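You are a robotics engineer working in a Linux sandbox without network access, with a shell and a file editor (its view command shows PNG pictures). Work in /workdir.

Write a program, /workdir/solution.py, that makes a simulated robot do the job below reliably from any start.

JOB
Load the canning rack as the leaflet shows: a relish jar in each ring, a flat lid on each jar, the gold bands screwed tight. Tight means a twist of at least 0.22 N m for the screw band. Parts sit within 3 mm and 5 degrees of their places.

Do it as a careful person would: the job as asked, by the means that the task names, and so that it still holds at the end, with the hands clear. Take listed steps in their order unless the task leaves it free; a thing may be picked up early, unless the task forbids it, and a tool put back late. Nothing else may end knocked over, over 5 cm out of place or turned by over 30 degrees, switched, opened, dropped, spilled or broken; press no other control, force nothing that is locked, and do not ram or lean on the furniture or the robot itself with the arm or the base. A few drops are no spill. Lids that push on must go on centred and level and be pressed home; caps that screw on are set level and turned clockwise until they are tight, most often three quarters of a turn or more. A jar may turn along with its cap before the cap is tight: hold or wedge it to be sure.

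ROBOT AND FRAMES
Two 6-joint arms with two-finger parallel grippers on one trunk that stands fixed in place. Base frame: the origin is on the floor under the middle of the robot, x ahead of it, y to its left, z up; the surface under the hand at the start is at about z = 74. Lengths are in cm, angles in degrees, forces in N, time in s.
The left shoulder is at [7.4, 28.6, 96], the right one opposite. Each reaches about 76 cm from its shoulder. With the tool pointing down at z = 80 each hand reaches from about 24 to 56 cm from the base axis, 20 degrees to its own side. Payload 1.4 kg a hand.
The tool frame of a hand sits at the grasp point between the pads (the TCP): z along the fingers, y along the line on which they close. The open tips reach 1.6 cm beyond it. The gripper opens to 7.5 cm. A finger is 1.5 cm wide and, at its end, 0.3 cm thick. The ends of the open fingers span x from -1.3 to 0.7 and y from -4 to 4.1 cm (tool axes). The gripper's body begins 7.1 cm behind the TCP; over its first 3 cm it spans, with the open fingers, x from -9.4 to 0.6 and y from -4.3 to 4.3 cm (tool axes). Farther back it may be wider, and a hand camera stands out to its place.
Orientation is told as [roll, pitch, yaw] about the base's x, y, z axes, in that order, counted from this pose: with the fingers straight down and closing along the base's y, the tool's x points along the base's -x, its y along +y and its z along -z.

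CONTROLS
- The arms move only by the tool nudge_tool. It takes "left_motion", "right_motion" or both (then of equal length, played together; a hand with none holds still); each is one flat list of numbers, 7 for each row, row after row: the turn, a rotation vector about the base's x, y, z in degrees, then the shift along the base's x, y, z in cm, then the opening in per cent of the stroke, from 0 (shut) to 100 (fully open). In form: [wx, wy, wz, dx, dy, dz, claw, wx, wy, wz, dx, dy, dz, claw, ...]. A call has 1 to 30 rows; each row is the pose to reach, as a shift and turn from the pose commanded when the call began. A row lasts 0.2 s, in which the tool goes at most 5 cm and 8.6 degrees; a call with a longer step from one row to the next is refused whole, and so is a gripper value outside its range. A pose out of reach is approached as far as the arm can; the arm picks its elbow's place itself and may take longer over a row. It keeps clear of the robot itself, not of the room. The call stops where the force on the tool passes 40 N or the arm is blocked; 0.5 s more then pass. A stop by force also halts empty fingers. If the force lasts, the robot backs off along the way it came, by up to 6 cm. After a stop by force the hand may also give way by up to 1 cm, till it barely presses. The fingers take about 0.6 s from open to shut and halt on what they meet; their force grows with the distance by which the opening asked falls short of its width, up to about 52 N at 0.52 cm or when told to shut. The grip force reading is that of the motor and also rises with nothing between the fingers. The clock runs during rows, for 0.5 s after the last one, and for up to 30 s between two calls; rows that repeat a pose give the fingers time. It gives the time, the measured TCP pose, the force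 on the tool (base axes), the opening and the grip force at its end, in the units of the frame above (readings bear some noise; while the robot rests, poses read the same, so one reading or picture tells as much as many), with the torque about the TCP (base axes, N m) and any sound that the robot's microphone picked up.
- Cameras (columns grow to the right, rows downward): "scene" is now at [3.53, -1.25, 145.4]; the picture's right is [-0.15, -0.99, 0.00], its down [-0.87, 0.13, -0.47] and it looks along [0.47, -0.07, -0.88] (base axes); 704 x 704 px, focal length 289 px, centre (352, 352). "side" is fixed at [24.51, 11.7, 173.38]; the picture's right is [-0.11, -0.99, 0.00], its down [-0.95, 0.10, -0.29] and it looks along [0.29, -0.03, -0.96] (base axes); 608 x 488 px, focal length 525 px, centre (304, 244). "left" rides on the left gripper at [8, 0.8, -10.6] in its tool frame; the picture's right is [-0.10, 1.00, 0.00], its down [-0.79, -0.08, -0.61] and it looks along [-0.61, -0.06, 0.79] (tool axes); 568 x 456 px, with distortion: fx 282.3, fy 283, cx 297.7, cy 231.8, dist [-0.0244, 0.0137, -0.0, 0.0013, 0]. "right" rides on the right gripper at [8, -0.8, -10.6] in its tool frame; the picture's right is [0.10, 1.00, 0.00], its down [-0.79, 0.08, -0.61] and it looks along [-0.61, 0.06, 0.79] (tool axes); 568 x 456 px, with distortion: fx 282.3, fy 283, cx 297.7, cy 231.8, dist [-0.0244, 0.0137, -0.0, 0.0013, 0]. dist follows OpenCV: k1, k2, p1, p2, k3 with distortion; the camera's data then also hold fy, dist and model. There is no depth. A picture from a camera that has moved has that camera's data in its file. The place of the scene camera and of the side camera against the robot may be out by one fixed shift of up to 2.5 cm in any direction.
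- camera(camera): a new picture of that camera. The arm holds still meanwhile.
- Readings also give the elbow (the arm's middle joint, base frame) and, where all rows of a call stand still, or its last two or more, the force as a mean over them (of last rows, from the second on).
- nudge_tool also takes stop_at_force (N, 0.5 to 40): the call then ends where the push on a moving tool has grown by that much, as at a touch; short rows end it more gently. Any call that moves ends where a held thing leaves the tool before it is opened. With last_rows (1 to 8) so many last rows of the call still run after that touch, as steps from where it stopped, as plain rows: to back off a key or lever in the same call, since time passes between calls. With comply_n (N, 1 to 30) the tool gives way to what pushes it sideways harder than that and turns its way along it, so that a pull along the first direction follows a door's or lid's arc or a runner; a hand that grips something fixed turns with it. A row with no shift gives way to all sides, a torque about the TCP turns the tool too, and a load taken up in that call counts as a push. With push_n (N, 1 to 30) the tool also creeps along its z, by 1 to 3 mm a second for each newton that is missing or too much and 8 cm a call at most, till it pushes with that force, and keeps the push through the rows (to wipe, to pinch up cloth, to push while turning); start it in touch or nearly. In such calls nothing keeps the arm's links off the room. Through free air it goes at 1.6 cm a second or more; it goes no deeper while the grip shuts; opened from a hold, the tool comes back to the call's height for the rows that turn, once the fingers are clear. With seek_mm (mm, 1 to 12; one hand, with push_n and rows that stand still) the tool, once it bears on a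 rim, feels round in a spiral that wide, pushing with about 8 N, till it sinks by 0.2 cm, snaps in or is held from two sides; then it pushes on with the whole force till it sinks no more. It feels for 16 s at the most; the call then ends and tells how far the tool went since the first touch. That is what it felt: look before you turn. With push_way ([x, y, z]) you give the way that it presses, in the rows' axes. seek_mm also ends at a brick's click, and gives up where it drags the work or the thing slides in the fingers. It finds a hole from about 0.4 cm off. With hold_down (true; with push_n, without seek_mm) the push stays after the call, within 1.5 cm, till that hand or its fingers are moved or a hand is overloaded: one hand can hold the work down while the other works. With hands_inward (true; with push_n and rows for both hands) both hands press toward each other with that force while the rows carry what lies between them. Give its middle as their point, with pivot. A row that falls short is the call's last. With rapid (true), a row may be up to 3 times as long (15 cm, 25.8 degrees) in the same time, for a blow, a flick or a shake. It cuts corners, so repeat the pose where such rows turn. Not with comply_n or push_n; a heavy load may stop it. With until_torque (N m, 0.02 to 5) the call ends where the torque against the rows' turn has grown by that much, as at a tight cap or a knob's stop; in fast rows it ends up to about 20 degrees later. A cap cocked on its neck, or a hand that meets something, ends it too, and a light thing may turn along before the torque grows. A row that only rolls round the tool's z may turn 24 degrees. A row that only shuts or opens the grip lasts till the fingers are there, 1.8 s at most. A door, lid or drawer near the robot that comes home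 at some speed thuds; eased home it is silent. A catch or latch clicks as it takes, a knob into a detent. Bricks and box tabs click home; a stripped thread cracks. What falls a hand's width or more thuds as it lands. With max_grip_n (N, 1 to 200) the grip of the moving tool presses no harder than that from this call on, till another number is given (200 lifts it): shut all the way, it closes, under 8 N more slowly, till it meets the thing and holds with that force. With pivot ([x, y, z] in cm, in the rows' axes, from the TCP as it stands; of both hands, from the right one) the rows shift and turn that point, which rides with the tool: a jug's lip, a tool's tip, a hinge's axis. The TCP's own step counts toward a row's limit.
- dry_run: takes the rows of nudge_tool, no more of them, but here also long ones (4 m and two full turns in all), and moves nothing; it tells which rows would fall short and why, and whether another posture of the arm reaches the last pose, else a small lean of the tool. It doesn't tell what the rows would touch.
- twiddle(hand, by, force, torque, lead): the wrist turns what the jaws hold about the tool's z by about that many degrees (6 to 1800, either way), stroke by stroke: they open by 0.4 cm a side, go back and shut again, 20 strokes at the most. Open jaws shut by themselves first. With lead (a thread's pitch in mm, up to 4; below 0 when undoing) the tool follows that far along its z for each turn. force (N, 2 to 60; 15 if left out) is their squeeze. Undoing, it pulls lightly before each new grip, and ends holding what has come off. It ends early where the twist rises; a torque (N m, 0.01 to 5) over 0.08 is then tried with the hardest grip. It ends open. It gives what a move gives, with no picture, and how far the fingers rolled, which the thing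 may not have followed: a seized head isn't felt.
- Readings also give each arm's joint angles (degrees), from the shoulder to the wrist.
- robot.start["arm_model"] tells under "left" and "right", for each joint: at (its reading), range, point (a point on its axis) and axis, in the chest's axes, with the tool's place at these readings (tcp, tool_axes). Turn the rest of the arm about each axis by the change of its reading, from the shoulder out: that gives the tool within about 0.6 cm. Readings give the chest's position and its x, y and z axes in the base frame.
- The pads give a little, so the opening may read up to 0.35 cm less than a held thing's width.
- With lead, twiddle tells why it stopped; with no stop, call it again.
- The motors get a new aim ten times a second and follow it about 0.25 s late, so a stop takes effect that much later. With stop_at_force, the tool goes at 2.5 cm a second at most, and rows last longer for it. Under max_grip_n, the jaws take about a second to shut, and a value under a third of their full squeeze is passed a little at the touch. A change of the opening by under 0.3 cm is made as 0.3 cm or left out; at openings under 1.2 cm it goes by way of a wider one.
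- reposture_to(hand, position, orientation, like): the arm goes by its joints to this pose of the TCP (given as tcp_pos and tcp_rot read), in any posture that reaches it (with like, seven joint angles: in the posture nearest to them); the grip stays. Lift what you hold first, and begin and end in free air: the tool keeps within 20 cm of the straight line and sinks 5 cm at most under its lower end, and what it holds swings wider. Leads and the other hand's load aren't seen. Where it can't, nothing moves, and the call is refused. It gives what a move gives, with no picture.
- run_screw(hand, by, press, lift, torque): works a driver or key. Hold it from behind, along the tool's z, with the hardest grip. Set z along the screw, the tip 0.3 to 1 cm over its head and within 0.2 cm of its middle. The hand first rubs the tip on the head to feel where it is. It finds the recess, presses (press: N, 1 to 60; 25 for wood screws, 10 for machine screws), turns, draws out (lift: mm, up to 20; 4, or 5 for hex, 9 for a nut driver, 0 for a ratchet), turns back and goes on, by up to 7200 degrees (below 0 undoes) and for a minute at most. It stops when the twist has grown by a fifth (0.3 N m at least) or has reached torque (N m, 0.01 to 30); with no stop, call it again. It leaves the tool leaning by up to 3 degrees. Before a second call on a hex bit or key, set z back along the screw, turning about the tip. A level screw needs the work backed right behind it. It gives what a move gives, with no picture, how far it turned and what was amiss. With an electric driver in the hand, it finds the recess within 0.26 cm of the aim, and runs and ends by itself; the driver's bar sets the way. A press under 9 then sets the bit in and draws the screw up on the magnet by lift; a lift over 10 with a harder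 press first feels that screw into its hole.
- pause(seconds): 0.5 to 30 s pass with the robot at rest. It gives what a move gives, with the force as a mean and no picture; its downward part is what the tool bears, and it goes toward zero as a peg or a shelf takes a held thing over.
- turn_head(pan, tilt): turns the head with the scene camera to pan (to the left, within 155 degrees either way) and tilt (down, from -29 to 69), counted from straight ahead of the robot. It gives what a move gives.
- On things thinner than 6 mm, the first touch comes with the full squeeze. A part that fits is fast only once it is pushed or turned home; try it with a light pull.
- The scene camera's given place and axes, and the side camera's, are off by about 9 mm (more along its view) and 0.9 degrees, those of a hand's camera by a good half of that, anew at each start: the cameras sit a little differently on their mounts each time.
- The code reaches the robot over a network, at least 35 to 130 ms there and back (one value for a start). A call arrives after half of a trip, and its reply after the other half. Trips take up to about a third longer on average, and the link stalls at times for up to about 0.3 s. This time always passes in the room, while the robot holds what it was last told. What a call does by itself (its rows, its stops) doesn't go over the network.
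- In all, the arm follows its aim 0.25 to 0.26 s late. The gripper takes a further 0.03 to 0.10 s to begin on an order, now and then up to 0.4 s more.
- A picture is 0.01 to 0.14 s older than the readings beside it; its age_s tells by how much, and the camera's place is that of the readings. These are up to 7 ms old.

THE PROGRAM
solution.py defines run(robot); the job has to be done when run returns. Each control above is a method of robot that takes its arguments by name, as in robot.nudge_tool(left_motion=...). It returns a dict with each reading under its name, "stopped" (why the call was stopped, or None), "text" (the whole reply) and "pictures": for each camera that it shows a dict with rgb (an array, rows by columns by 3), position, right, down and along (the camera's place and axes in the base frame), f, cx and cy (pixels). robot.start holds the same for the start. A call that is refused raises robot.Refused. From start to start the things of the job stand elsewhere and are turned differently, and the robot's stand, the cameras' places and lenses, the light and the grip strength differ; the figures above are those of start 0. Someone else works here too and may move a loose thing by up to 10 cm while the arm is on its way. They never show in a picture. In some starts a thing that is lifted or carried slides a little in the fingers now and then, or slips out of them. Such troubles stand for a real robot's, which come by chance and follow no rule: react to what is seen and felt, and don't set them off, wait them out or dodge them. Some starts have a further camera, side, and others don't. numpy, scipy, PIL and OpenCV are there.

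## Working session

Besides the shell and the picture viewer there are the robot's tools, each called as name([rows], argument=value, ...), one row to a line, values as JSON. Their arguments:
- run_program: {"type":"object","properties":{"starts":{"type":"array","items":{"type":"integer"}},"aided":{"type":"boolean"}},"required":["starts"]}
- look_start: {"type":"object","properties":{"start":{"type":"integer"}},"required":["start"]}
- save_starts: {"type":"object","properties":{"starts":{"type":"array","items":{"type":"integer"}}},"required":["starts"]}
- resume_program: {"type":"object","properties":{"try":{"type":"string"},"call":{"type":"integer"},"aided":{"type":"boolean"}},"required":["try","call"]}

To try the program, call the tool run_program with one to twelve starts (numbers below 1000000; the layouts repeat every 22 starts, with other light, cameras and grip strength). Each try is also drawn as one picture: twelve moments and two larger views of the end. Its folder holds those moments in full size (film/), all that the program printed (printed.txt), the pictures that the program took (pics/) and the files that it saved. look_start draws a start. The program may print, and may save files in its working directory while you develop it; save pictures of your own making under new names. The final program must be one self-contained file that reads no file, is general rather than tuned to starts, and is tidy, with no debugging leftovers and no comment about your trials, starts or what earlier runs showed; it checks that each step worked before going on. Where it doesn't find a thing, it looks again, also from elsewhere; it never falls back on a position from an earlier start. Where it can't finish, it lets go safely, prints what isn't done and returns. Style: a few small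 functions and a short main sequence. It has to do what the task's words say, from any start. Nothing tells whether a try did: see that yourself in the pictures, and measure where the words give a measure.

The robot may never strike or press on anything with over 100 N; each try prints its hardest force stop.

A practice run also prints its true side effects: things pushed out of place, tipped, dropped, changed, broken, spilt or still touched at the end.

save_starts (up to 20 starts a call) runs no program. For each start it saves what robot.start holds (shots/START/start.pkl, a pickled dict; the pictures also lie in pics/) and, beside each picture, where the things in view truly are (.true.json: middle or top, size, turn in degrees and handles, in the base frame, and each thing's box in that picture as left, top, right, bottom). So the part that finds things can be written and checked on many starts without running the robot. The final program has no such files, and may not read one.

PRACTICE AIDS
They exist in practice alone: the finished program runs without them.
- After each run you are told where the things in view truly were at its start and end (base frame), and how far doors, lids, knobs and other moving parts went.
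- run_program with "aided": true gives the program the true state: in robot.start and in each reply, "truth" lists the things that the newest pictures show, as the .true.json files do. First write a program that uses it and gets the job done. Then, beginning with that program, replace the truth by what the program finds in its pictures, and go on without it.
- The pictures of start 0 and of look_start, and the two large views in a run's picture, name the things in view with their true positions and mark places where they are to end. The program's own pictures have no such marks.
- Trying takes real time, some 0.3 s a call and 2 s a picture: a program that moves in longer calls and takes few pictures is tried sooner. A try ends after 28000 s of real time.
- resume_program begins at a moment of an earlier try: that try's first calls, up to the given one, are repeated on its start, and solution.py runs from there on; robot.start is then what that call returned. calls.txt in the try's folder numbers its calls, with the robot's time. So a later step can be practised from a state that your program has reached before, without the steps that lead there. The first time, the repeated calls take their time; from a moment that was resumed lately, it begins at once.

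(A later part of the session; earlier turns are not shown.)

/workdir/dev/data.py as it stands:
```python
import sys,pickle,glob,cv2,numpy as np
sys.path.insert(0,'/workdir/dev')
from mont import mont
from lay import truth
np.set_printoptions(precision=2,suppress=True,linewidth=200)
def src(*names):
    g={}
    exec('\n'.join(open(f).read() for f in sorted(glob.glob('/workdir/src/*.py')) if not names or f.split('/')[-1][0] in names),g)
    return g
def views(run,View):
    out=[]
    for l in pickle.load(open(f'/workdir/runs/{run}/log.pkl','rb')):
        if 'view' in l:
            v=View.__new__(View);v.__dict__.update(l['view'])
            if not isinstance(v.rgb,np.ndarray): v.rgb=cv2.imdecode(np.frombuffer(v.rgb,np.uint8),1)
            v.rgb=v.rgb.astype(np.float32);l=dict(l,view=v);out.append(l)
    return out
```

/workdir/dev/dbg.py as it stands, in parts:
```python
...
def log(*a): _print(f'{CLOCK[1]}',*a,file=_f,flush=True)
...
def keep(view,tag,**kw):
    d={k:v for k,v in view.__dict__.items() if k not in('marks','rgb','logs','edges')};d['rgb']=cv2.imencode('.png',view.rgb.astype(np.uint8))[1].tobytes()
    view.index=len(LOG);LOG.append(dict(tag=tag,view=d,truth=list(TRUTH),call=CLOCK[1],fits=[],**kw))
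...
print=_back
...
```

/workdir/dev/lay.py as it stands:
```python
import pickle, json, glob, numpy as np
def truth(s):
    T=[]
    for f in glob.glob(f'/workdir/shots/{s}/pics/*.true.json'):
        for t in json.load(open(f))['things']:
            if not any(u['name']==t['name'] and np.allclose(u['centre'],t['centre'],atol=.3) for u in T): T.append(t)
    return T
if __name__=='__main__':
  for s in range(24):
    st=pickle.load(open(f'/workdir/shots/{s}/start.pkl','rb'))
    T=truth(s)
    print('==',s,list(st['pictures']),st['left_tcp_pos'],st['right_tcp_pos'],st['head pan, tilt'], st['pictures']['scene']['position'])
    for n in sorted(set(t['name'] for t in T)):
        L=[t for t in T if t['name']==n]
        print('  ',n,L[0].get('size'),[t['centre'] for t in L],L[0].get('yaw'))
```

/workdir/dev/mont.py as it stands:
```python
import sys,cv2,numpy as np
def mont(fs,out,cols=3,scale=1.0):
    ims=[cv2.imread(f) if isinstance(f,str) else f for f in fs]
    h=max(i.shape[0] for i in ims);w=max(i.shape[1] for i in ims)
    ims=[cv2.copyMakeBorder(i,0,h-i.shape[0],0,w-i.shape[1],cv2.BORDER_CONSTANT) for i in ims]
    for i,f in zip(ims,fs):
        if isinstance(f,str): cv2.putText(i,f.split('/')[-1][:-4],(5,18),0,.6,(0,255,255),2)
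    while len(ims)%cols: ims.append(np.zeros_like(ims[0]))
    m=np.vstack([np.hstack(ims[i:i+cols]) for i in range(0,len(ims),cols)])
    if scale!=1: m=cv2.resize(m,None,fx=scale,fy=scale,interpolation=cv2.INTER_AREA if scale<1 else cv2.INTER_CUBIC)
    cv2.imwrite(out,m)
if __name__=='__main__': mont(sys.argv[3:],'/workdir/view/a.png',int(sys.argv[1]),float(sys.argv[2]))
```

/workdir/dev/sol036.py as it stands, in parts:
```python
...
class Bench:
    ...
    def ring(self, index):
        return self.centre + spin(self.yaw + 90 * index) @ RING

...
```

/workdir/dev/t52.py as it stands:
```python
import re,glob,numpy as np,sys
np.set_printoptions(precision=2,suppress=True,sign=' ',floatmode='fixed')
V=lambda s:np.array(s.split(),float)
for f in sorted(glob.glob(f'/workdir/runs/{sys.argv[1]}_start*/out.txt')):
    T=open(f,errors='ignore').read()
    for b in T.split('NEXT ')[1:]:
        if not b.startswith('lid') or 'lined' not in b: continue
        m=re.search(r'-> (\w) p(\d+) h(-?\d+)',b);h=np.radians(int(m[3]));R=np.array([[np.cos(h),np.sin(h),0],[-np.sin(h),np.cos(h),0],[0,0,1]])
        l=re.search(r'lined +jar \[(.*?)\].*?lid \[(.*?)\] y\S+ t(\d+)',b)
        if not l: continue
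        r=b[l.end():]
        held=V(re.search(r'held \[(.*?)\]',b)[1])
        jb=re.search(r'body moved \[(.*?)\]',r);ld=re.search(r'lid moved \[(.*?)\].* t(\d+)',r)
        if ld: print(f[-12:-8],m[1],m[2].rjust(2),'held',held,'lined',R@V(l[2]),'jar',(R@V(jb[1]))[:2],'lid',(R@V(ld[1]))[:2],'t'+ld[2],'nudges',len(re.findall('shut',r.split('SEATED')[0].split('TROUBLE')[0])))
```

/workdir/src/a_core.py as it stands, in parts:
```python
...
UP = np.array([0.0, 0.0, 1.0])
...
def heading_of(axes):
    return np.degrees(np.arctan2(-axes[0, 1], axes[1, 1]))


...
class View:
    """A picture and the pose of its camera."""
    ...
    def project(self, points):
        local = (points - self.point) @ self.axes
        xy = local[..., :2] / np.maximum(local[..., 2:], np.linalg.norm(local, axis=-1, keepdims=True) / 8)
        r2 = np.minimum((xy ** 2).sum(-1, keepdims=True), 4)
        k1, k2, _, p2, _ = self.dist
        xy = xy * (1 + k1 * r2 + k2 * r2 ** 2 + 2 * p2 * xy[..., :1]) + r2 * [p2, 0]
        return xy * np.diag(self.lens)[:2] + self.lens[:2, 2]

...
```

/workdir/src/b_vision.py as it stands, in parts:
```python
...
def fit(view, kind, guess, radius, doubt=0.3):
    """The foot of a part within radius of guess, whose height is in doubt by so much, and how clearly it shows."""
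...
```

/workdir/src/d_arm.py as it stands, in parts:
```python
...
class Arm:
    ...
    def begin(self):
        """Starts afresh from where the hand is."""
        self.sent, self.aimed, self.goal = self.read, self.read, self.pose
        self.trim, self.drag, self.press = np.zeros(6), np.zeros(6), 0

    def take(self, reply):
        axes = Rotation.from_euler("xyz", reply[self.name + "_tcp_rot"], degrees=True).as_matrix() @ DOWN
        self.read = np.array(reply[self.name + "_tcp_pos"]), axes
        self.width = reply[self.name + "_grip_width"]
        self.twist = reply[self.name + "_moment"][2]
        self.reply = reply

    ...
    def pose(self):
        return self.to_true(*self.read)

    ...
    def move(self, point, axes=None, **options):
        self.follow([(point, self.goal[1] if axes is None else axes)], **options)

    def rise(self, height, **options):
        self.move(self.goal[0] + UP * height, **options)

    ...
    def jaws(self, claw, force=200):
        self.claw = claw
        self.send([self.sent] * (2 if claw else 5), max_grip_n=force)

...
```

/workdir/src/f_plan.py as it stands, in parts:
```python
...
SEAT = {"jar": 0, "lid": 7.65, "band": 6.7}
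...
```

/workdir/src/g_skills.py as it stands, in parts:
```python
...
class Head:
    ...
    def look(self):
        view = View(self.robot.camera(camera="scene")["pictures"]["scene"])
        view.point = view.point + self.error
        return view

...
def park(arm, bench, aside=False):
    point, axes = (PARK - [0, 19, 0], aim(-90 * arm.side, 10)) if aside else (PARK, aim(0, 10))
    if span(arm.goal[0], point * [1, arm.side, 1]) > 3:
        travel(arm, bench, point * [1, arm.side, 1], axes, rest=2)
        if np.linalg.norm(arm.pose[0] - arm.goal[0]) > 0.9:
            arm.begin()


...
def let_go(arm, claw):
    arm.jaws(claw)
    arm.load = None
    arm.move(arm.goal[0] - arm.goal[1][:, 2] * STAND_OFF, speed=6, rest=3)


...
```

View /workdir/view/a.png

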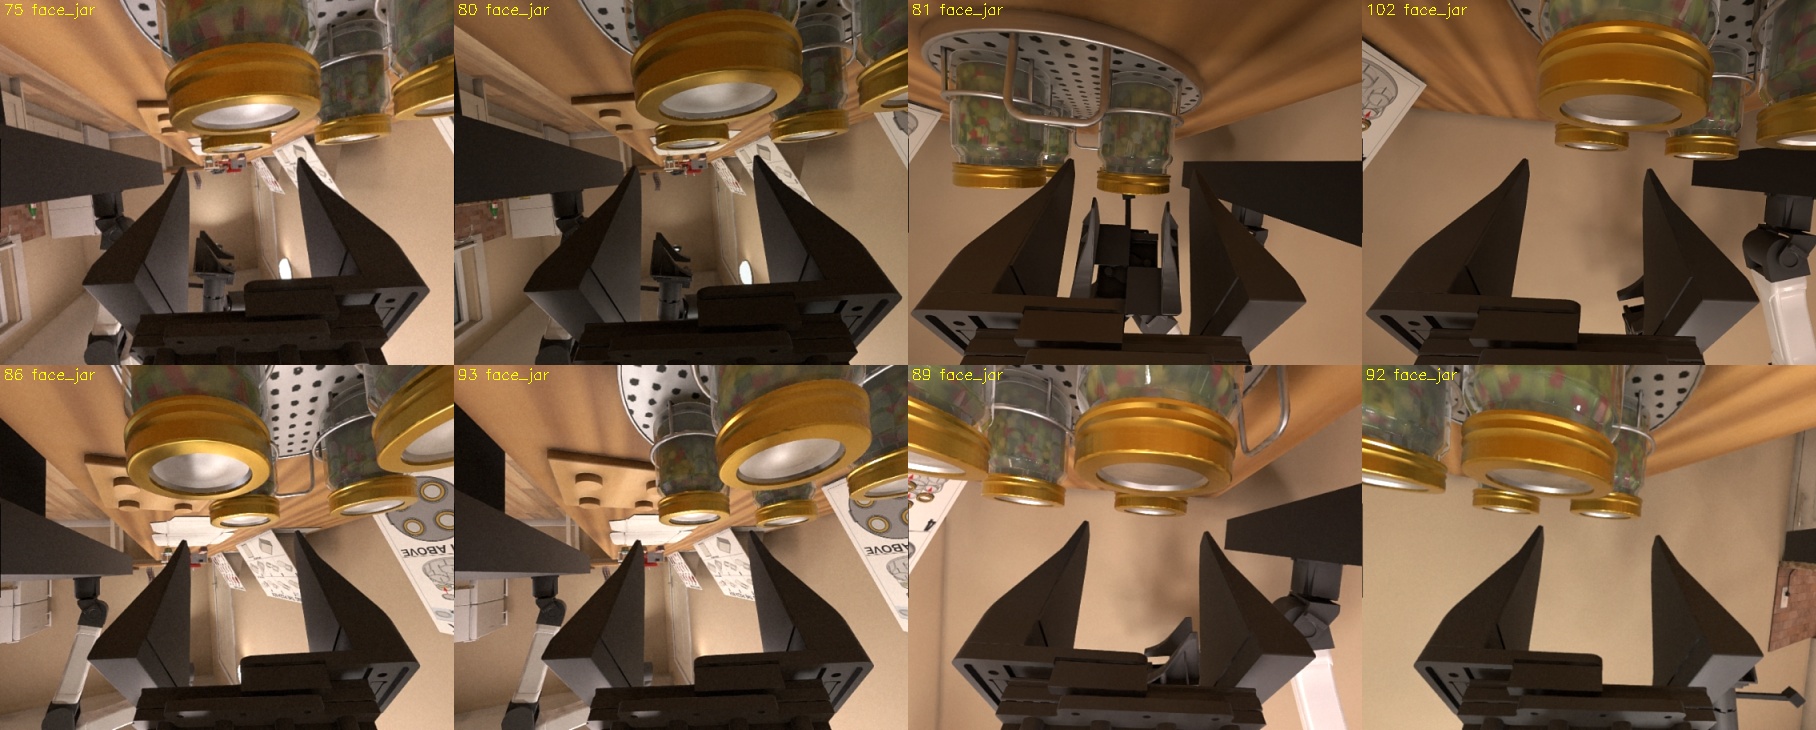

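```bash
cd /workdir; grep -v "fit#\|sight#" runs/037_start44/out.txt | cut -c1-170 | sed -n 1,150p
```

```text
26 cal [57.9  -0.31 74.8 ] 41 [1.01 2.23 0.56 1.64 0.92 1.25 2.14 0.7  1.8  1.15] [  8.19   0.94 -10.69] [ 7.82 -1.14 -9.55]
28 bench [57.9  -0.31 74.8 ] 41 head [ 0.1  -1.51  0.  ] (array([57.5,  0.4, 74.8]), -138.0)
28 STEP [0, 0, 0, 0]
29  note#12  j(39,7)1.5 j(77,12)1.0 j(55,22)1.3 j(66,25)1.2 l(31,-6)1.6 l(38,-12)2.4 l(32,-18)1.4 l(25,-13)1.5 b(34,-27)1.3 b(43,-33)1.1 b(56,-31)1.0 b(49,-18)1.1 [4, 4, 
29 NEXT jar [39.43  6.74 74.  ] r p45 h48 c1.2 ring 3
32  note#13  j(39,7)0.6 [4, 4, 4]
32  plan r p45 h49 c1.2 -> r p45 h26 c5.8
38    shut w5.77 trim[-0.04  0.01  0.04]
41    over: held [ 3.34 -0.02  3.78] target-ring [0. 0. 0.]
44    low  jar [ 0.25 -0.05  3.6 ] y-120 t0 rack [57.5  0.4] -138
47  SEATED  jar [-0.06  0.04  0.  ] y-120 t0 rack [58.2  0.6] -137
47 STEP [0, 0, 0, 1]
47 NEXT jar [55.45 21.58 74.  ] l p30 h-10 c0.5 ring 0
51  note#16  j(55,22)1.0 [3, 4, 4]
51  plan l p30 h-10 c0.5 -> l p30 h-24 c4.6
56    shut w5.82 trim[ 0.14 -0.03  0.11]
58    !! stopped in row 11 (left hand): the held thing left the tool; the commanded pose is now the measured one stopped in row 11 (left hand): the held thing left the to
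58 TROUBLE the left arm stopped: stopped in row 11 (left hand): the held thing left the tool; the commanded pose is now the measured one @ ['work', 'load_next', 'seat_jar
65   rings [0, 0, 0, 1] [ 0.07 -0.02  0.09] [ 0.1  -0.23  0.03] [ 0.11 -0.01  0.07] [0.44 0.3  0.25]
69  note#20  j(77,12)1.0 j(67,25)1.2 j(56,13)1.2 l(31,-6)1.6 l(38,-12)2.4 l(32,-18)1.4 l(25,-13)1.5 b(34,-27)1.3 b(43,-33)1.1 b(56,-31)1.0 b(49,-18)1.1 [3, 4, 4]
69 RECOVERED [0, 0, 0, 1]
69 STEP [0, 0, 0, 1]
69 NEXT jar [56.3  13.35 74.  ] l p30 h-28 c0.6 ring 0
72  note#21  j(67,25)1.2 [3, 4, 4]
72 STEP [0, 0, 0, 1]
72 NEXT jar [66.55 24.9  74.01] l p35 h-5 c0.8 ring 0
75  note#22  j(67,25)1.1 [2, 4, 4]
75  plan l p35 h-4 c0.8 -> l p35 h-24 c4.8
82    shut w5.82 trim[-0.06  0.03  0.1 ]
88 TROUBLE the jar is not where it should be @ ['work', 'load_next', 'seat_jar', 'bring_over', 'find_load', 'refit']
91  SETDOWN [57. 18. 74.] -13.240519915187205
100   rings [0, 0, 0, 1] [ 0.11 -0.03  0.18] [ 0.13 -0.26  0.04] [ 0.06 -0.25  0.  ] [ 0.32 -0.    0.05]
104  note#27  j(77,12)1.0 j(57,18)1.2 j(52,13)1.2 l(31,-6)1.6 l(38,-12)2.4 l(32,-18)1.4 l(25,-13)1.5 b(34,-27)1.3 b(43,-33)1.1 b(56,-31)1.0 b(49,-18)1.1 [3, 4, 4]
104 RECOVERED [0, 0, 0, 1]
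104 STEP [0, 0, 0, 1]
104 NEXT jar [51.8  13.06 74.  ] l p30 h10 c0.9 ring 0
107  note#28  j(51,13)0.8 [3, 4, 4]
107  plan l p30 h-0 c0.7 -> l p30 h-30 c4.8
112    shut w5.77 trim[ 0.13 -0.02 -0.02]
115    over: held [2.12 0.02 4.82] target-ring [0. 0. 0.]
116    low  jar [ 0.09 -0.14  3.8 ] y94 t0 rack [57.5 -4.8] -124
119  SEATED  jar [ 0.09 -0.14  0.  ] y94 t0 rack [57.5 -4.8] -124
119 STEP [1, 0, 0, 1]
119 NEXT jar [56.88 17.81 74.  ] l p30 h-13 c0.5 ring 1
122  note#31  j(57,18)0.8 [2, 4, 4]
122  plan l p30 h-13 c0.5 -> l p30 h-39 c4.5
127    shut w5.8 trim[0.13 0.   0.09]
130    over: held [2.22 0.01 4.95] target-ring [0. 0. 0.]
134    low  jar [ 0.14 -0.21  4.  ] y42 t1 rack [57.5 -4.8] -124
137  SEATED  jar [ 0.04 -0.21  0.  ] y42 t0 rack [57.5 -4.8] -124
137 STEP [1, 1, 0, 1]
137 NEXT jar [77.39 12.17 74.  ] lN p68 h-14 c7.3 ring 2
140  note#34  j(77,12)1.0 [1, 4, 4]
140  plan lN p68 h-14 c7.3 -> None
147    shut w5.07 trim[0.11 0.04 0.2 ]
148  SETDOWN [57. 18. 74.] -13.240519915187205
159 STEP [1, 1, 0, 1]
159 NEXT jar [57. 18. 74.] l p20 h-13 c0.0 ring 2
162  note#36  j(57,18)0.9 [1, 4, 4]
162  plan l p20 h-13 c0.0 -> None
168    shut w5.8 trim[0.32 0.06 0.21]
169  SETDOWN [57. 18. 74.] -13.240519915187205
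179 STEP [1, 1, 0, 1]
179 NEXT jar [57. 18. 74.] l p20 h-13 c0.0 ring 2
182  note#38  j(57,18)1.0 [1, 4, 4]
182  plan l p20 h-14 c0.0 -> None
190    shut w5.8 trim[0.09 0.16 0.04]
191  SETDOWN [57. 18. 74.] -13.240519915187205
195 STEP [1, 1, 0, 1]
195 NEXT jar [57. 18. 74.] l p20 h-13 c0.0 ring 2
198  note#40  j(57,18)1.0 [1, 4, 4]
198  plan l p20 h-13 c0.0 -> None
202    shut w5.8 trim[0. 0. 0.]
203  SETDOWN [57. 18. 74.] -13.240519915187205
212 STEP [1, 1, 0, 1]
212 NEXT jar [57. 18. 74.] l p20 h-13 c0.0 ring 2
215  note#42  j(57,18)1.0 [1, 4, 4]
215  plan l p20 h-14 c0.0 -> None
221    shut w5.8 trim[0.11 0.2  0.11]
222  SETDOWN [57. 18. 74.] -13.240519915187205
232 STEP [1, 1, 0, 1]
232 NEXT jar [57. 18. 74.] l p20 h-13 c0.0 ring 2
235  note#44  j(57,18)0.9 [1, 4, 4]
235  plan l p20 h-14 c0.0 -> None
242    shut w5.8 trim[0.01 0.22 0.12]
243  SETDOWN [57. 18. 74.] -13.240519915187205
249 STEP [1, 1, 0, 1]
249 NEXT jar [57. 18. 74.] l p20 h-13 c0.0 ring 2
252  note#46  j(57,18)0.9 [1, 4, 4]
252  plan l p20 h-13 c0.0 -> None
258    shut w5.8 trim[-0.02  0.14  0.06]
259  SETDOWN [57. 18. 74.] -13.240519915187205
264 STEP [1, 1, 0, 1]
264 NEXT jar [57. 18. 74.] l p20 h-13 c0.0 ring 2
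267  note#48  j(57,18)0.9 [1, 4, 4]
267  plan l p20 h-13 c0.0 -> None
272    shut w5.8 trim[0.08 0.1  0.04]
273  SETDOWN [57. 18. 74.] -13.240519915187205
281 STEP [1, 1, 0, 1]
281 NEXT jar [57. 18. 74.] l p20 h-13 c0.0 ring 2
284  note#50  j(57,18)0.9 [1, 4, 4]
284  plan l p20 h-14 c0.0 -> None
289    shut w5.8 trim[0.05 0.19 0.06]
290  SETDOWN [57. 18. 74.] -13.240519915187205
294 STEP [1, 1, 0, 1]
294 NEXT jar [57. 18. 74.] l p20 h-13 c0.0 ring 2
297  note#52  j(57,18)1.0 [1, 4, 4]
297  plan l p20 h-14 c0.0 -> None
302    shut w5.82 trim[0.06 0.08 0.06]
303  SETDOWN [57. 18. 74.] -13.240519915187205
313 STEP [1, 1, 0, 1]
313 NEXT jar [57. 18. 74.] l p20 h-13 c0.0 ring 2
316  note#54  j(57,18)0.9 [1, 4, 4]
316  plan l p20 h-14 c0.0 -> None
324    shut w5.82 trim[-0.11  0.14  0.07]
325  SETDOWN [57. 18. 74.] -13.240519915187205
330 STEP [1, 1, 0, 1]
330 NEXT jar [57. 18. 74.] l p20 h-13 c0.0 ring 2
333  note#56  j(57,18)1.0 [1, 4, 4]
333  plan l p20 h-14 c0.0 -> None
340    shut w5.8 trim[-0.01  0.22  0.21]
341  SETDOWN [57. 18. 74.] -13.240519915187205
346 STEP [1, 1, 0, 1]
346 NEXT jar [57. 18. 74.] l p20 h-13 c0.0 ring 2
349  note#58  j(57,18)0.9 [1, 4, 4]
349  plan l p20 h-13 c0.0 -> None
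356    shut w5.82 trim[-0.    0.17  0.03]
357  SETDOWN [57. 18. 74.] -13.240519915187205
364 STEP [1, 1, 0, 1]
364 NEXT jar [57. 18. 74.] l p20 h-13 c0.0 ring 2
367  note#60  j(57,18)0.9 [1, 4, 4]
367  plan l p20 h-13 c0.0 -> None
374    shut w5.82 trim[0.13 0.2  0.21]
375  SETDOWN [57. 18. 74.] -13.240519915187205
376    !! stopped in row 6 (left hand): the held thing left the tool; the commanded pose is now the measured one stopped in row 6 (left hand): the held thing left the too
376 TROUBLE the left arm stopped: stopped in row 6 (left hand): the held thing left the tool; the commanded pose is now the measured one @ ['work', 'load_next', 'set_down
383   rings [1, 1, 0, 1] [0.6  0.27 0.25] [0.76 0.24 0.34] [ 0.08 -0.12  0.05] [0.57 0.35 0.23]
385  note#63  j(56,18)1.3 l(31,-6)1.6 l(38,-12)2.4 l(32,-18)1.4 l(25,-13)1.5 b(34,-27)1.3 b(43,-33)1.1 b(56,-31)1.0 b(49,-18)1.1 [1, 4, 4]
385 RECOVERED [1, 1, 0, 1]
385 STEP [1, 1, 0, 1]
385 NEXT jar [55.96 18.11 74.  ] l p20 h-13 c0.0 ring 2
388  note#64  j(56,18)0.9 [1, 4, 4]
388  plan l p20 h-13 c0.0 -> None
392    shut w5.77 trim[0. 0. 0.]
393  SETDOWN [57. 18. 74.] -13.240519915187205
404 STEP [1, 1, 0, 1]
404 NEXT jar [57. 18. 74.] l p20 h-13 c0.0 ring 2
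407  note#66  j(57,18)0.9 [1, 4, 4]
407  plan l p20 h-13 c0.0 -> None
414    shut w5.77 trim[0.07 0.07 0.05]
```

```bash
cd /workdir; sed -n '/^56 /,/^104 REC/p' runs/037_start44/out.txt | cut -c1-150 | grep "fit#\|sight#"; cd dev; python3 ov.py full 037_start44 18 20 21 22 23 24 25 27
```

```text
65    sight#18 True err [ 0.37 -0.65 -0.02] -1.3
77    fit#23 jar moved [-0.03  0.02 -0.09] s0.57 err [ 0.83 -0.6  -0.09] t0
100    sight#25 True err [ 0.26 -0.65 -0.03] -1.4
```

View /workdir/view/a.png

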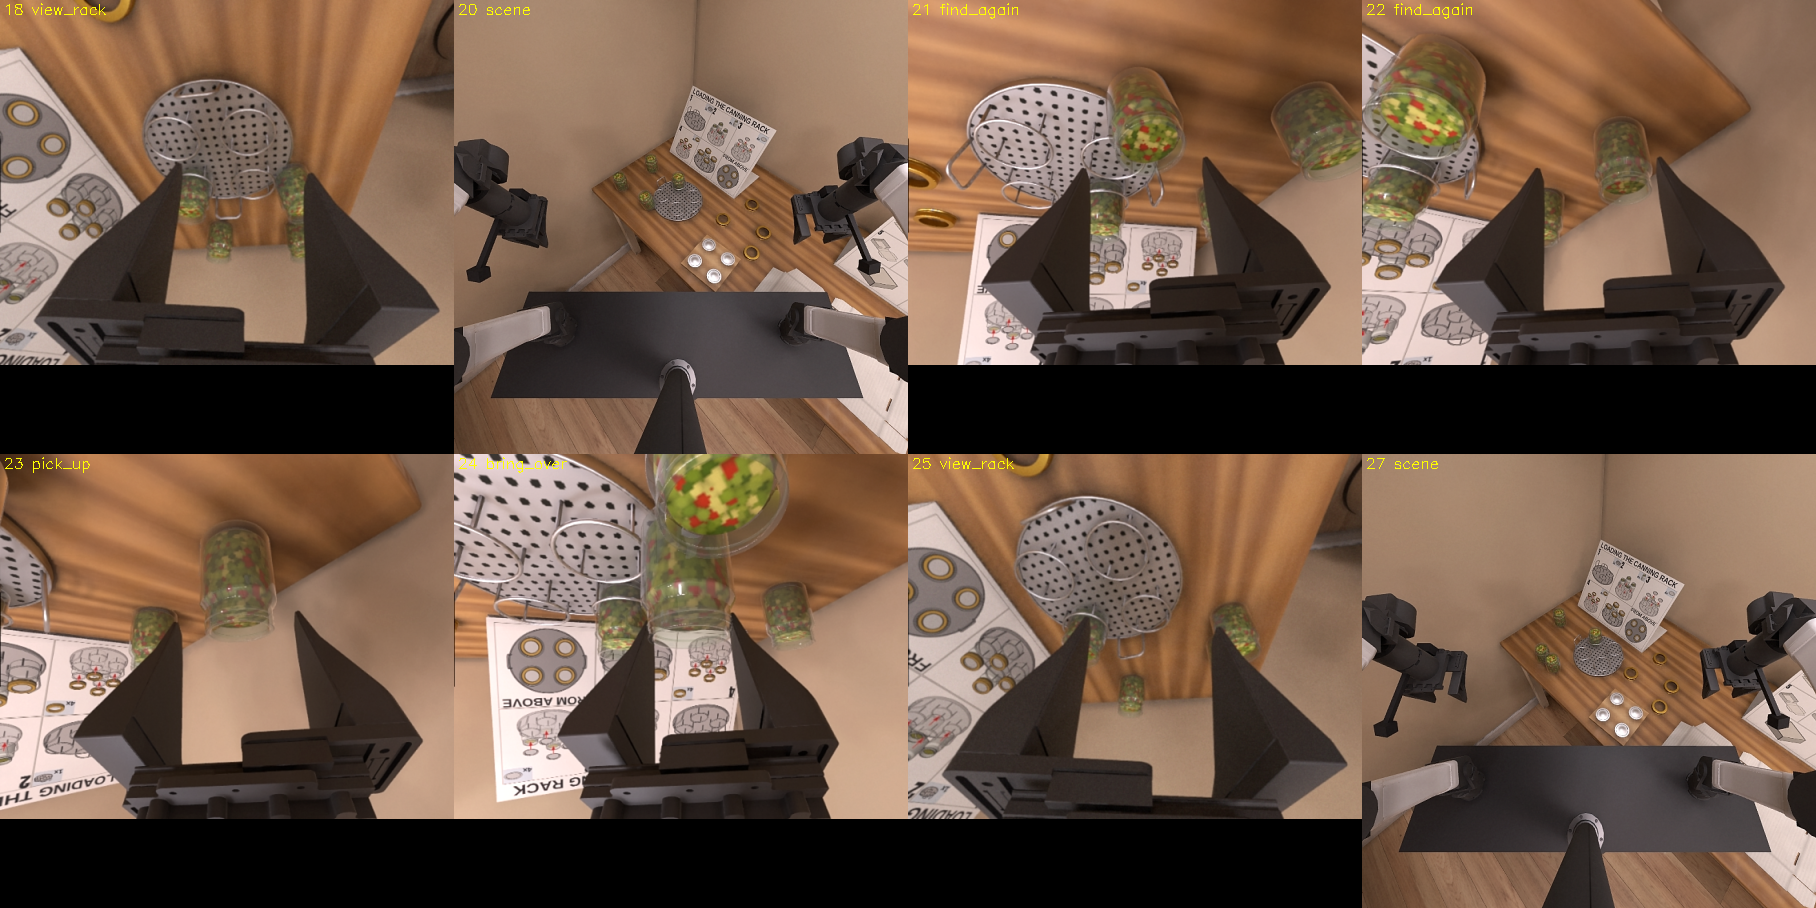

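```bash
cd /workdir; for s in 51 52 57; do grep "TIGHTEN\|step \|stroke\|faced" runs/037_start$s/out.txt | python3 -c "
import sys,re
o=''
for l in sys.stdin:
    if 'TIGHTEN' in l: print(o);o=l.strip()+' '
    elif 'faced' in l: o+=re.sub(r' +',' ',l.split('faced')[1].strip())
    elif 'step' in l: m=re.search(r'step (\S+) w(\S+) tw(\S+)',l);o+=(' |' if m[1]=='2' else '')+' '+m[3]
    else:
        y=[int(x) for x in re.findall(r' y(-?\d+)',l)];o+=f' [{l.split()[2][0]} j{y[0]} r{(y[2]-y[0])%360}]'
print(o)"; done; python3 dev/t52.py 037 | tail -40; grep -h felt runs/037*/out.txt | awk '{print $4}' | sort | uniq -c
```

```text
463 TIGHTEN 3 r p65 h108 c9.1 l p48 h288 c0.0 [ 0.56 -0.39 -0.08][0.09 0.16 0.1 ] | 0.01 0.1 0.19 0.38 0.63 [T j18 r69] | 0.04 0.42 0.85 [T j18 r67]
529 TIGHTEN 1 r p65 h108 c9.5 l p48 h288 c0.0 [-0.03 -0.1 0.02][-0.38 0.16 0.09] | 0.04 0.03 0.05 0.01 0.04 [F j-159 r162] | 0.02 0.07 0.01 0.03 0.07 [F j-159 r151] | 0.02 0.15 0.31 0.42 0.62 [T j-159 r143] | 0.05 0.47 [T j-159 r143]
592 TIGHTEN 2 r p65 h108 c8.9 l p48 h288 c0.0 [ 0.1 -0.54 -0.12][-0.34 0.08 0.07] | 0.07
620 TIGHTEN 2 r p65 h108 c9.0 l p48 h288 c0.0 [ 0.08 -0.42 -0.11][-0.34 0.02 0.07] | 0.01 0.01 0.01 0.04 0.21 [F j146 r216] | 0.01 0.12 0.2 0.35 0.61 [T j145 r208] | 0.01 0.52 [T j146 r207]
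679 TIGHTEN 0 r p65 h108 c8.7 l p48 h288 c0.0 [ 0.04 -0.47 -0.11][-0.3 -0.22 -0.06] | 0.05 0.06 0.09 0.31 0.46 [T j-16 r217] | 0.06 0.5 [T j-16 r216]

461 TIGHTEN 1 l p61 h-72 c9.3 r p54 h108 c0.0 [-0.48 0.68 -0.06][-0.41 0.13 -0.06] | -0.01
493 TIGHTEN 1 l p65 h-72 c9.0 r p48 h108 c0.0 [-0.43 0.45 -0.07][-0.51 0.12 -0.03] | 0.02 0.05 0.03 0.07 0.21 [F j175 r260] | 0.02 0.04 0.06 0.08 0.16 [F j175 r249] | -0.03 0.22 0.34 0.46 [T j175 r243] | -0.08 0.49 [T j175 r242]
574 TIGHTEN 3 l p58 h-96 c8.9 r p55 h84 c0.0 [ 0. 0.26 -0.08][ 0.12 -0.45 0.14] | -0.02 0.1 0.16 0.31 0.56 [T j52 r38] | 0.04 0.28 0.48 [T j52 r37]
611 TIGHTEN 2 r p61 h84 c9.1 l p54 h264 c0.0 
625 TIGHTEN 2 r p61 h84 c9.1 l p54 h264 c0.0 
640 TIGHTEN 2 r p61 h84 c9.1 l p54 h264 c0.0 
655 TIGHTEN 0 l p61 h-96 c9.0 r p54 h84 c0.0 [ 0.08 0.63 -0.08][-0.02 0.04 0.07] | 0.03 0.16 0.24 0.42 0.64 [T j171 r9] | -0.08 0.39 [T j171 r9]
690 TIGHTEN 2 r p61 h84 c9.1 l p54 h264 c0.0 
704 TIGHTEN 2 r p61 h84 c9.1 l p54 h264 c0.0 

386 TIGHTEN 2 r p58 h72 c8.3 l p55 h252 c0.0 [-0.45 -0.14 -0. ][-0.38 0.16 -0.06] | 0.0 0.08 0.22 0.41 [T j43 r231] | 0.02
420 TIGHTEN 2 r p58 h108 c8.1 l p55 h288 c0.0 [-0.13 -0.4 -0.18][-0.35 0.21 -0.03] | 0.03
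449 TIGHTEN 2 r p58 h108 c8.1 l p55 h288 c0.0 [-0.18 -0.07 -0.14][-0.34 0.3 -0.06] | 0.02 0.38 0.59 [T j43 r229] | 0.01 0.43 [T j43 r229]
482 TIGHTEN 1 l p58 h-96 c8.4 r p55 h84 c0.0 
496 TIGHTEN 1 l p58 h-96 c8.2 r p55 h84 c0.0 
510 TIGHTEN 1 l p58 h-96 c8.3 r p55 h84 c0.0 
524 TIGHTEN 1 l p58 h-96 c8.1 r p55 h84 c0.0 
rt45 l 20 held [ 0.12  0.07  1.41] lined [-0.03  0.14  0.70] jar [ 0.08 -0.10] lid [-0.03  0.05] t0 nudges 0
rt45 l 20 held [ 0.25  0.09  1.51] lined [ 0.08  0.06  0.70] jar [-0.14 -0.08] lid [-0.03  0.02] t0 nudges 0
rt45 l 20 held [ 0.25  0.04  1.51] lined [ 0.00  0.00  0.70] jar [-0.09 -0.04] lid [ 0.02 -0.01] t0 nudges 0
rt45 l 25 held [ 0.45  0.06  1.30] lined [ 0.09  0.05  0.60] jar [ 0.06  0.01] lid [-0.01  0.08] t0 nudges 0
rt46 r 30 held [ 0.22  0.09  1.44] lined [ 0.16 -0.16  0.60] jar [-0.11 -0.11] lid [-0.02 -0.04] t0 nudges 0
rt46 l 25 held [ 0.30 -0.04  1.32] lined [ 0.03  0.09  0.90] jar [-0.15 -0.20] lid [-0.09  0.05] t0 nudges 0
rt46 r 20 held [ 0.27  0.08  1.47] lined [ 0.10 -0.02  0.80] jar [-0.10 -0.11] lid [-0.00 -0.01] t0 nudges 0
rt46 r 25 held [ 0.03  0.07  1.29] lined [-0.08 -0.12  0.70] jar [-0.05 -0.11] lid [ 0.06  0.04] t0 nudges 0
rt48 l 20 held [ 0.29  0.03  1.34] lined [ 0.14  0.02  0.80] jar [-0.06 -0.04] lid [-0.33 -0.15] t4 nudges 1
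rt48 l 20 held [ 0.16  0.02  1.20] lined [ 0.28 -0.06  0.80] jar [ 0.23  0.20] lid [-0.13 -0.01] t0 nudges 0
rt48 l 20 held [ 0.16  0.01  1.40] lined [ 0.14  0.00  0.60] jar [ 0.02 -0.05] lid [-0.03 -0.09] t0 nudges 0
rt48 l 20 held [ 0.22  0.01  1.41] lined [ 0.04  0.14  0.60] jar [ 0.11  0.01] lid [-0.12 -0.01] t0 nudges 0
rt49 l 40 held [ 0.59 -0.01  1.13] lined [ 0.00  0.00  0.60] jar [-0.09 -0.14] lid [-0.07  0.00] t0 nudges 0
rt49 r 35 held [ 0.30  0.08  1.45] lined [ 0.25 -0.14  0.60] jar [-0.03 -0.04] lid [ 0.25 -0.06] t3 nudges 1
rt49 l 30 held [ 0.35  0.01  1.39] lined [ 0.08 -0.06  0.70] jar [-0.03 -0.11] lid [-0.04  0.04] t0 nudges 0
rt49 r 20 held [ 0.41  0.08  1.76] lined [ 0.08 -0.11  0.80] jar [ 0.07 -0.06] lid [-0.06 -0.04] t0 nudges 0
rt51 l 20 held [ 0.63  0.01  1.39] lined [ 0.20  0.01  0.60] jar [-0.03  0.02] lid [-0.10  0.06] t0 nudges 0
rt51 l 20 held [ 0.49  0.02  1.37] lined [ 0.22 -0.04  0.70] jar [-0.08 -0.03] lid [-0.08 -0.00] t0 nudges 0
rt51 l 20 held [ 0.31  0.00  1.30] lined [ 0.25  0.13  0.80] jar [-0.11  0.05] lid [-0.12  0.03] t0 nudges 0
rt51 l 20 held [ 0.46  0.01  1.42] lined [ 0.10  0.00  0.70] jar [-0.13  0.02] lid [-0.03  0.02] t0 nudges 0
rt52 l 35 held [ 0.50 -0.02  1.28] lined [ 0.02  0.10  0.70] jar [-0.16 -0.20] lid [-0.12  0.06] t0 nudges 0
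rt52 r 30 held [ 0.17  0.04  1.53] lined [ 0.20  0.01  0.60] jar [-0.14 -0.10] lid [ 0.11  0.03] t0 nudges 0
rt52 l 20 held [ 0.40 -0.01  1.33] lined [ 0.06  0.08  0.60] jar [-0.16 -0.18] lid [-0.10 -0.03] t0 nudges 0
rt52 l 35 held [ 0.29 -0.03  1.46] lined [ 0.14 -0.00  0.60] jar [ 0.04 -0.01] lid [-0.06  0.00] t0 nudges 0
rt57 r 20 held [ 0.17 -0.03  1.46] lined [ 0.00  0.00  0.70] jar [-0.22 -0.14] lid [-0.02 -0.03] t0 nudges 0
rt57 l 20 held [ 0.31 -0.06  1.34] lined [ 0.14  0.15  0.80] jar [-0.13 -0.05] lid [-0.08 -0.05] t0 nudges 0
rt57 l 20 held [ 0.31 -0.07  1.39] lined [ 0.16  0.13  0.60] jar [ 0.05  0.02] lid [-0.02  0.02] t0 nudges 0
rt57 l 20 held [ 0.27 -0.10  1.47] lined [ 0.11  0.17  0.60] jar [-0.14 -0.01] lid [-0.02 -0.07] t0 nudges 0
     36 r0.06
     17 r0.18
     15 r0.3
     14 r0.42
     12 r0.54
```

```bash
cd /workdir; cat > dev/t53.py <<'E'
import sys,re,glob
for f in sorted(glob.glob(f'/workdir/runs/{sys.argv[1]}_*/out.txt')):
    o='';band=False
    for l in open(f):
        if ' plan ' in l: p=l.split('->')[1].strip()
        b=re.search(r'band \[(.*?)\] y\S+ t(\d+)',l)
        if 'lined' in l and b: o+=f"\n  {p} lined [{' '.join(b[1].split())}] t{b[2]}:"
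        if 'felt' in l and b: o+=f" {l.split()[2][3:]}({','.join(b[1].split())})"
    print(f.split('/')[-2],o)
E
python3 dev/t53.py 037
```

```text
037_start44 
037_start45 
  l p20 h33 c4.0 lined [-0.1 0.1 1.8] t1: -0.83(0.1,0.,0.6)
  l p40 h59 c5.0 lined [-0.1 0. 1.8] t1: -0.74(0.1,0.,0.5)
  r p20 h132 c3.9 lined [0. 0. 1.9] t0: -0.47(0.,-0.1,0.8)
  r p30 h108 c6.5 lined [0.1 0. 1.7] t0: -0.69(0.,0.1,0.5)
037_start46 
  r p35 h81 c5.5 lined [0.1 0. 1.8] t0: 0.01(-0.1,-0.2,1.3) 0.00(-0.1,-0.1,1.3) 0.00(0.,-0.2,1.3) -0.67(0.,0.,0.6)
  r p45 h79 c6.9 lined [-0.1 -0.1 1.7] t0: -0.08(-0.2,-0.3,1.3) -0.07(-0.1,-0.3,1.3) -0.06(-0.1,-0.4,1.3) -0.20(-0.1,-0.5,1.2) -0.21(-0.1,-0.5,1.1)
  r p45 h79 c6.9 lined [-0.2 -0.5 1.6] t1: 0.01(-0.3,-0.5,1.2) -0.01(-0.2,-0.4,1.1) -0.00(-0.2,-0.4,1.1) -0.01(-0.1,-0.2,1.1) 0.02(-0.2,-0.4,1.2)
  r p45 h79 c6.9 lined [-0.1 -0.4 1.6] t0: 0.27(0.1,-0.2,1.5) 0.28(-0.1,-0.3,1.4) 0.29(0.,-0.3,1.5) 0.10(0.1,-0.3,1.2) -0.57(0.,0.,0.5)
  r p20 h107 c3.9 lined [0.1 0. 1.7] t0: -0.69(0.,0.,0.5)
  r p30 h100 c5.0 lined [0. 0. 1.7] t1: -0.52(0.,0.,0.7)
037_start48 
  l p20 h37 c3.9 lined [-0.1 0. 2.] t1: -0.75(0.,0.,0.5)
  l p35 h63 c4.6 lined [0. 0.2 1.8] t0: -0.68(0.1,0.,0.5)
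  r p30 h109 c5.2 lined [0. 0.1 1.7] t1: -0.01(0.1,0.1,1.3) -0.51(0.,0.,0.7)
  r p35 h132 c4.6 lined [0. 0. 1.6] t0: -0.72(0.,0.,0.5)
037_start49 
  l p40 h15 c6.4 lined [-0.1 -0.2 1.7] t0: -0.70(0.1,0.,0.6)
  r p30 h59 c5.9 lined [0. 0.1 1.7] t0: -0.47(-0.1,-0.1,0.8)
  r p25 h88 c4.9 lined [0.1 0.1 1.7] t0: 0.06(0.1,0.1,1.2) 0.04(0.1,0.1,1.2) -0.61(0.1,0.,0.5)
  r p30 h109 c4.4 lined [0.1 0.1 1.7] t0: -0.72(0.,0.,0.5)
037_start51 
  l p20 h88 c3.9 lined [0. 0.1 1.9] t0: 0.04(0.2,0.1,1.3) 0.05(0.2,0.1,1.3) 0.04(0.2,0.1,1.3) 0.04(0.1,0.1,1.2) 0.03(0.2,0.,1.2)
  l p20 h88 c3.9 lined [-0.1 0.3 1.7] t0: 0.02(0.1,0.1,1.2) 0.01(0.1,0.1,1.2) 0.01(0.1,0.1,1.2) 0.01(0.2,0.1,1.2) 0.01(0.2,0.1,1.2)
  l p20 h88 c3.9 lined [0.1 0.1 1.8] t0: -0.06(0.1,0.,1.2) -0.08(0.1,0.,1.2) -0.08(0.,0.,1.2) -0.07(0.1,0.,1.2) -0.06(0.1,0.,1.2)
  l p20 h88 c3.9 lined [-0.1 0.1 1.8] t1: -0.02(0.2,0.1,1.2) -0.04(0.2,0.,1.2) -0.04(0.1,0.,1.2) -0.03(0.1,0.,1.2) -0.73(0.,0.,0.6)
  l p20 h79 c3.9 lined [0.1 0.1 2.] t0: -0.69(0.,0.,0.6)
  l p40 h92 c5.0 lined [-0.1 -0.1 1.9] t1: -0.14(0.1,-0.2,1.3) -0.16(0.1,-0.3,1.3) -0.17(0.1,-0.4,1.3) -0.18(0.1,-0.4,1.3) -0.16(0.1,-0.4,1.3)
  l p40 h92 c5.0 lined [-0.1 -0.1 1.7] t1: 0.01(0.,-0.1,1.3) -0.06(0.,-0.1,1.2) -0.07(0.,-0.1,1.2) -0.15(0.2,-0.2,1.1) -0.71(0.,0.,0.5)
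  l p14 h89 c4.1 lined [0. -0.1 2.] t0: -0.28(0.,-0.3,1.2) -0.37(0.,-0.3,1.2) -0.44(0.,-0.3,1.1) -0.46(0.,-0.4,1.1)
037_start52 
  l p40 h25 c5.9 lined [0. 0.1 1.7] t0: -0.71(0.,0.,0.5)
  r p25 h68 c5.5 lined [0.1 0.1 1.8] t0: -0.08(0.2,0.,1.3) -0.09(0.1,-0.1,1.3) -0.11(0.2,-0.1,1.2) -0.12(0.3,0.,1.2) -0.11(0.4,-0.1,1.2)
  r p25 h68 c5.5 lined [0.1 0.2 1.7] t1: -0.62(0.,0.,0.5)
  r p45 h69 c8.2 lined [0.1 -0.1 1.7] t0: -0.28(0.1,-0.2,1.1) -0.56(0.,-0.1,0.8)
  r p25 h94 c4.8 lined [0.1 0. 1.7] t1: -0.06(0.1,-0.2,1.3) -0.11(0.1,-0.2,1.3) -0.11(0.1,-0.2,1.3) -0.10(0.2,-0.2,1.2) -0.09(0.2,-0.2,1.3)
  r p25 h94 c4.8 lined [0.1 0. 1.8] t0: -0.66(0.,0.,0.7)
037_start57 
  r p20 h106 c4.0 lined [0. 0. 1.8] t0: -0.80(0.,0.,0.5)
  r p35 h98 c5.7 lined [0.1 0. 1.7] t0: -0.68(0.1,0.,0.5)
  r p20 h107 c4.4 lined [0. 0.2 1.9] t0: -0.65(0.,0.,0.5)
  r p25 h140 c4.1 lined [-0.1 -0.1 1.9] t0: -0.19(-0.1,-0.2,1.1) -0.20(-0.2,-0.2,1.1) -0.19(-0.1,-0.3,1.1) -0.19(-0.1,-0.3,1.1) -0.75(0.,0.,0.5)
```

```bash
cd /workdir; cat dev/resume.py dev/build.sh; sed -n '395,416p' runs/037_start48/calls.txt | cut -c1-200
```

```text
# usage: resume.py RUN:CALL [RUN:CALL ...] [extra.py ...]
import sys,pickle,base64,zlib,subprocess
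S=[]
for a in sys.argv[1:]:
    if ':' in a:
        run,call=a.split(':');s=pickle.load(open(f'/workdir/runs/{run}/states.pkl','rb'));print(list(s));S.append((int(call),pickle.loads(s[int(call)])))
open('/tmp/res.py','w').write(f"""
import base64,zlib
def prepare(head,arms):
    S=pickle.loads(zlib.decompress(base64.b64decode({base64.b64encode(zlib.compress(pickle.dumps(S)))!r})))
    call,(head.error,A,B)=min(S,key=lambda s:sum(np.linalg.norm(a.read[0]-d['read'][0]) for a,d in zip(arms,s[1][1])))
    for a,d in zip(arms,A): a.__dict__.update(d)
    b=Bench.__new__(Bench);b.__dict__.update(B);CLOCK[1]=call;STATE.update(bench=b,head=head,arms=arms,call=call)
    if 'experiment' in globals(): experiment(head,arms,b)
    return b
"""+''.join(open(f).read() for f in sys.argv[1:] if ':' not in f))
subprocess.run('sh /workdir/dev/build.sh /tmp/res.py',shell=True)
cd /workdir && cat src/*.py dev/dbg.py "$@" > solution.py && python3 -m py_compile solution.py && wc -l solution.py
395 778.5 s camera
396 782.6 s nudge_tool
397 783.5 s nudge_tool
398 787.4 s nudge_tool
399 789.9 s nudge_tool
400 790.0 s camera
401 791.2 s nudge_tool
402 795.3 s nudge_tool
403 797.9 s nudge_tool
404 797.9 s camera
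405 800.7 s nudge_tool
406 802.5 s nudge_tool
407 805.2 s nudge_tool
408 806.2 s nudge_tool
409 807.2 s nudge_tool
410 808.2 s nudge_tool
411 809.5 s nudge_tool
412 810.7 s nudge_tool
413 817.1 s nudge_tool
414 818.1 s nudge_tool
415 819.2 s nudge_tool
416 820.4 s nudge_tool
```

```bash
cd /workdir; cat > dev/x2.py <<'E'

def experiment(head,arms,b):
    L,R=arms;robot=L.robot
    for a in arms: a.take(robot.start);a.begin();a.claw=0;log(a.name,a.pose[0],heading_of(a.pose[1]),a.pose[0]+a.pose[1]@[-.3,0,1.45])
    robot.turn_head(pan=7,tilt=60);head.look();L.look();R.look()
    try: keep(View(robot.camera(camera='side')['pictures']['side']),'side')
    except Exception as e: log(e)
    for i in range(4):
        L.jaws(92);L.move(L.goal[0]+[0,.2,0],speed=2,rest=2);L.jaws(0);log(i,L.width,L.pose[0]+L.pose[1]@[-.3,0,1.45],R.pose[0]+R.pose[1]@[-.38,0,1.58]);L.look();R.look()
    L.jaws(92);let_go(R,94);park(R,b);let_go(L,92)
    for h in (3,2,2):
        L.rise(h,rest=2);v=L.look();fit(v,'band',b.ring(1)+UP*SEAT['band'],1.5,.3);fit(v,'closed',b.ring(1),1.5,.3)
    raise SystemError('done')
E
python3 dev/resume.py 037_start48:393 dev/x2.py
```

```text
1604 solution.py
[28, 43, 59, 78, 97, 123, 161, 180, 200, 247, 296, 348, 393, 423, 438, 453, 468, 505, 519, 554]
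```

resume_program(try="037_start48", call=413, aided=true)

```text
start 48: the program ran to its end; ended at 865 s after 38 calls; force stops 0; side effects: none; picture: runs/038_start48/film.png
truly, at the start (base frame, cm): canning rack middle [37.7, 10.4, 76.6], turned -90.0 degrees; relish jar middle [32.1, 40.4, 77.9], turned -46.0 degrees; flat lid middle [22.9, -9.5, 76.4], turned -90.0 degrees; relish jar middle [35.7, 31.0, 77.9], turned -83.0 degrees; flat lid middle [22.9, -18.1, 76.4], turned -90.0 degrees; relish jar middle [50.3, 32.8, 77.9], turned -65.0 degrees; flat lid middle [31.3, -9.5, 76.4], turned -90.0 degrees; relish jar middle [56.2, 19.6, 77.9], turned 17.0 degrees; flat lid middle [31.3, -18.1, 76.4], turned -90.0 degrees; screw band middle [41.7, -7.8, 74.7], turned -89.0 degrees; screw band middle [55.2, 3.5, 74.7], turned -53.0 degrees; screw band middle [52.4, -6.4, 74.7], turned -158.0 degrees; screw band middle [65.8, -22.9, 74.7], turned -11.0 degrees; peg board middle [27.1, -13.8, 75.1], turned -90.0 degrees; white pizza box lid flap middle [37.5, -31.9, 74.1], turned to 0.0 degrees (shut 90.0, open 0.0); white pizza box left lid wing middle [27.4, -42.2, 74.1], turned to 0.0 degrees (shut 90.0, open 0.0)
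truly, at the end (base frame, cm): canning rack middle [37.7, 10.4, 76.6], turned -90.0 degrees; relish jar middle [42.5, 5.4, 78.7], turned 83.0 degrees; flat lid middle [33.2, 15.2, 82.6], turned -89.0 degrees; relish jar middle [33.2, 15.2, 78.7], turned 104.0 degrees; flat lid middle [33.1, 5.6, 82.6], turned 176.0 degrees; relish jar middle [33.1, 5.6, 78.7], turned 19.0 degrees; flat lid middle [42.6, 5.4, 82.6], turned 176.0 degrees; relish jar middle [42.4, 15.3, 78.7], turned 118.0 degrees; flat lid middle [42.5, 15.3, 82.6], turned 140.0 degrees; screw band middle [42.5, 5.4, 82.2], turned 66.0 degrees; screw band middle [33.1, 5.6, 82.2], turned 86.0 degrees; screw band middle [42.4, 15.3, 82.2], turned -66.0 degrees; screw band middle [33.2, 15.2, 82.2], turned -146.0 degrees; white pizza box left lid wing middle [27.4, -42.2, 74.1], turned to 0.0 degrees (shut 90.0, open 0.0); white pizza box lid flap middle [37.5, -31.9, 74.1], turned to 0.0 degrees (shut 90.0, open 0.0); peg board middle [27.1, -13.8, 75.1], turned -90.0 degrees
truly, parts that move: white pizza box lid flap turns from 90 (shut) to 0 (open) degrees: 0 at the start, 0 to 0 on the way, 0 at the end; white pizza box left lid wing turns from 90 (shut) to 0 (open) degrees: 0 at the start, 0 to 0 on the way, 0 at the end; white pizza box lid turns from 90 (shut) to 0 (open) degrees: 0 at the start, 0 to 0 on the way, 0 at the end; white pizza box right lid wing turns from 90 (shut) to 0 (open) degrees: 0 at the start, 0 to 0 on the way, 0 at the end
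```

```bash
cd /workdir; cut -c1-200 runs/038_start48/out.txt | head -30; cd dev; python3 - <<'E'
from data import *
globals().update(src())
L=views('038_start48',View);print([(i,l['tag']) for i,l in enumerate(L)])
ims=[np.clip(L[i]['view'].rgb[...,::-1]*1.5,0,255).astype(np.uint8) for i in (1,2)]
v=L[0]['view'];u=v.project(np.array([33.3,5.5,82])).astype(int);ims.append(cv2.resize(np.clip(v.rgb[u[1]-57:u[1]+57,u[0]-71:u[0]+71,::-1]*1.5,0,255).astype(np.uint8),(568,456),interpolation=cv2.INTER_CUBIC))
ims+=[np.clip(l['view'].rgb[...,::-1]*1.2,0,255).astype(np.uint8) for l in L[-4:-1]]
mont(ims,'/workdir/view/a.png',3)
E
```

```text
393 left [32.96  6.11 82.76] -81.04335787449259 [33.18  4.77 82.17]
393 right [33.51  4.12 79.75] 96.00140030918317 [33.36  5.5  79.24]
401 0 6.44 [33.2   4.99 82.21] [33.35  5.65 79.24]
406 1 6.4 [33.23  5.11 82.37] [33.35  5.65 79.24]
411 2 5.66 [33.53  5.39 82.38] [33.35  5.65 79.24]
416 3 5.66 [33.55  5.48 82.41] [33.35  5.65 79.24]
426    fit#12 band moved [-0.06 -0.61 -0.21] s0.76 err [ 0.41 -0.47 -0.24] t0
426    fit#12 closed moved [-0.09 -0.36 -0.14] s0.36 err [ 0.39 -0.22 -0.16] t0
428    fit#13 band moved [-0.05 -0.55 -0.19] s0.80 err [ 0.42 -0.41 -0.22] t0
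428    fit#13 closed moved [-0.07 -0.32 -0.11] s0.35 err [ 0.4  -0.17 -0.14] t0
430    fit#14 band moved [ 0.   -0.49 -0.18] s0.83 err [ 0.47 -0.34 -0.21] t0
430    fit#14 closed moved [-0.02 -0.25 -0.07] s0.36 err [ 0.46 -0.11 -0.1 ] t0
430 GAVEUP done
431 END 0 3  jar [0.28 0.02 0.  ] y104 t0 lid [ 0.  0. -0.] y-89 t0 band [0. 0. 0.] y-146 t0 rack [37.7 10.4] -90
431 END 1 3  jar [ 0.18 -0.02  0.  ] y19 t0 lid [ 0.  0. -0.] y176 t0 band [0. 0. 0.] y86 t0 rack [37.7 10.4] -90
431 END 2 3  jar [ 0.02 -0.22  0.  ] y83 t0 lid [ 0.1  0.  -0. ] y176 t0 band [0. 0. 0.] y66 t0 rack [37.7 10.4] -90
431 END 3 3  jar [-0.08  0.12  0.  ] y118 t0 lid [ 0.1  0.  -0. ] y140 t0 band [0. 0. 0.] y-66 t0 rack [37.7 10.4] -90
431 real 88
[(0, 'scene'), (1, 'experiment'), (2, 'experiment'), (3, 'side'), (4, 'experiment'), (5, 'experiment'), (6, 'experiment'), (7, 'experiment'), (8, 'experiment'), (9, 'experiment'), (10, 'experiment'), (11, 'experiment'), (12, 'experiment'), (13, 'experiment'), (14, 'experiment'), (15, 'scene')]
```

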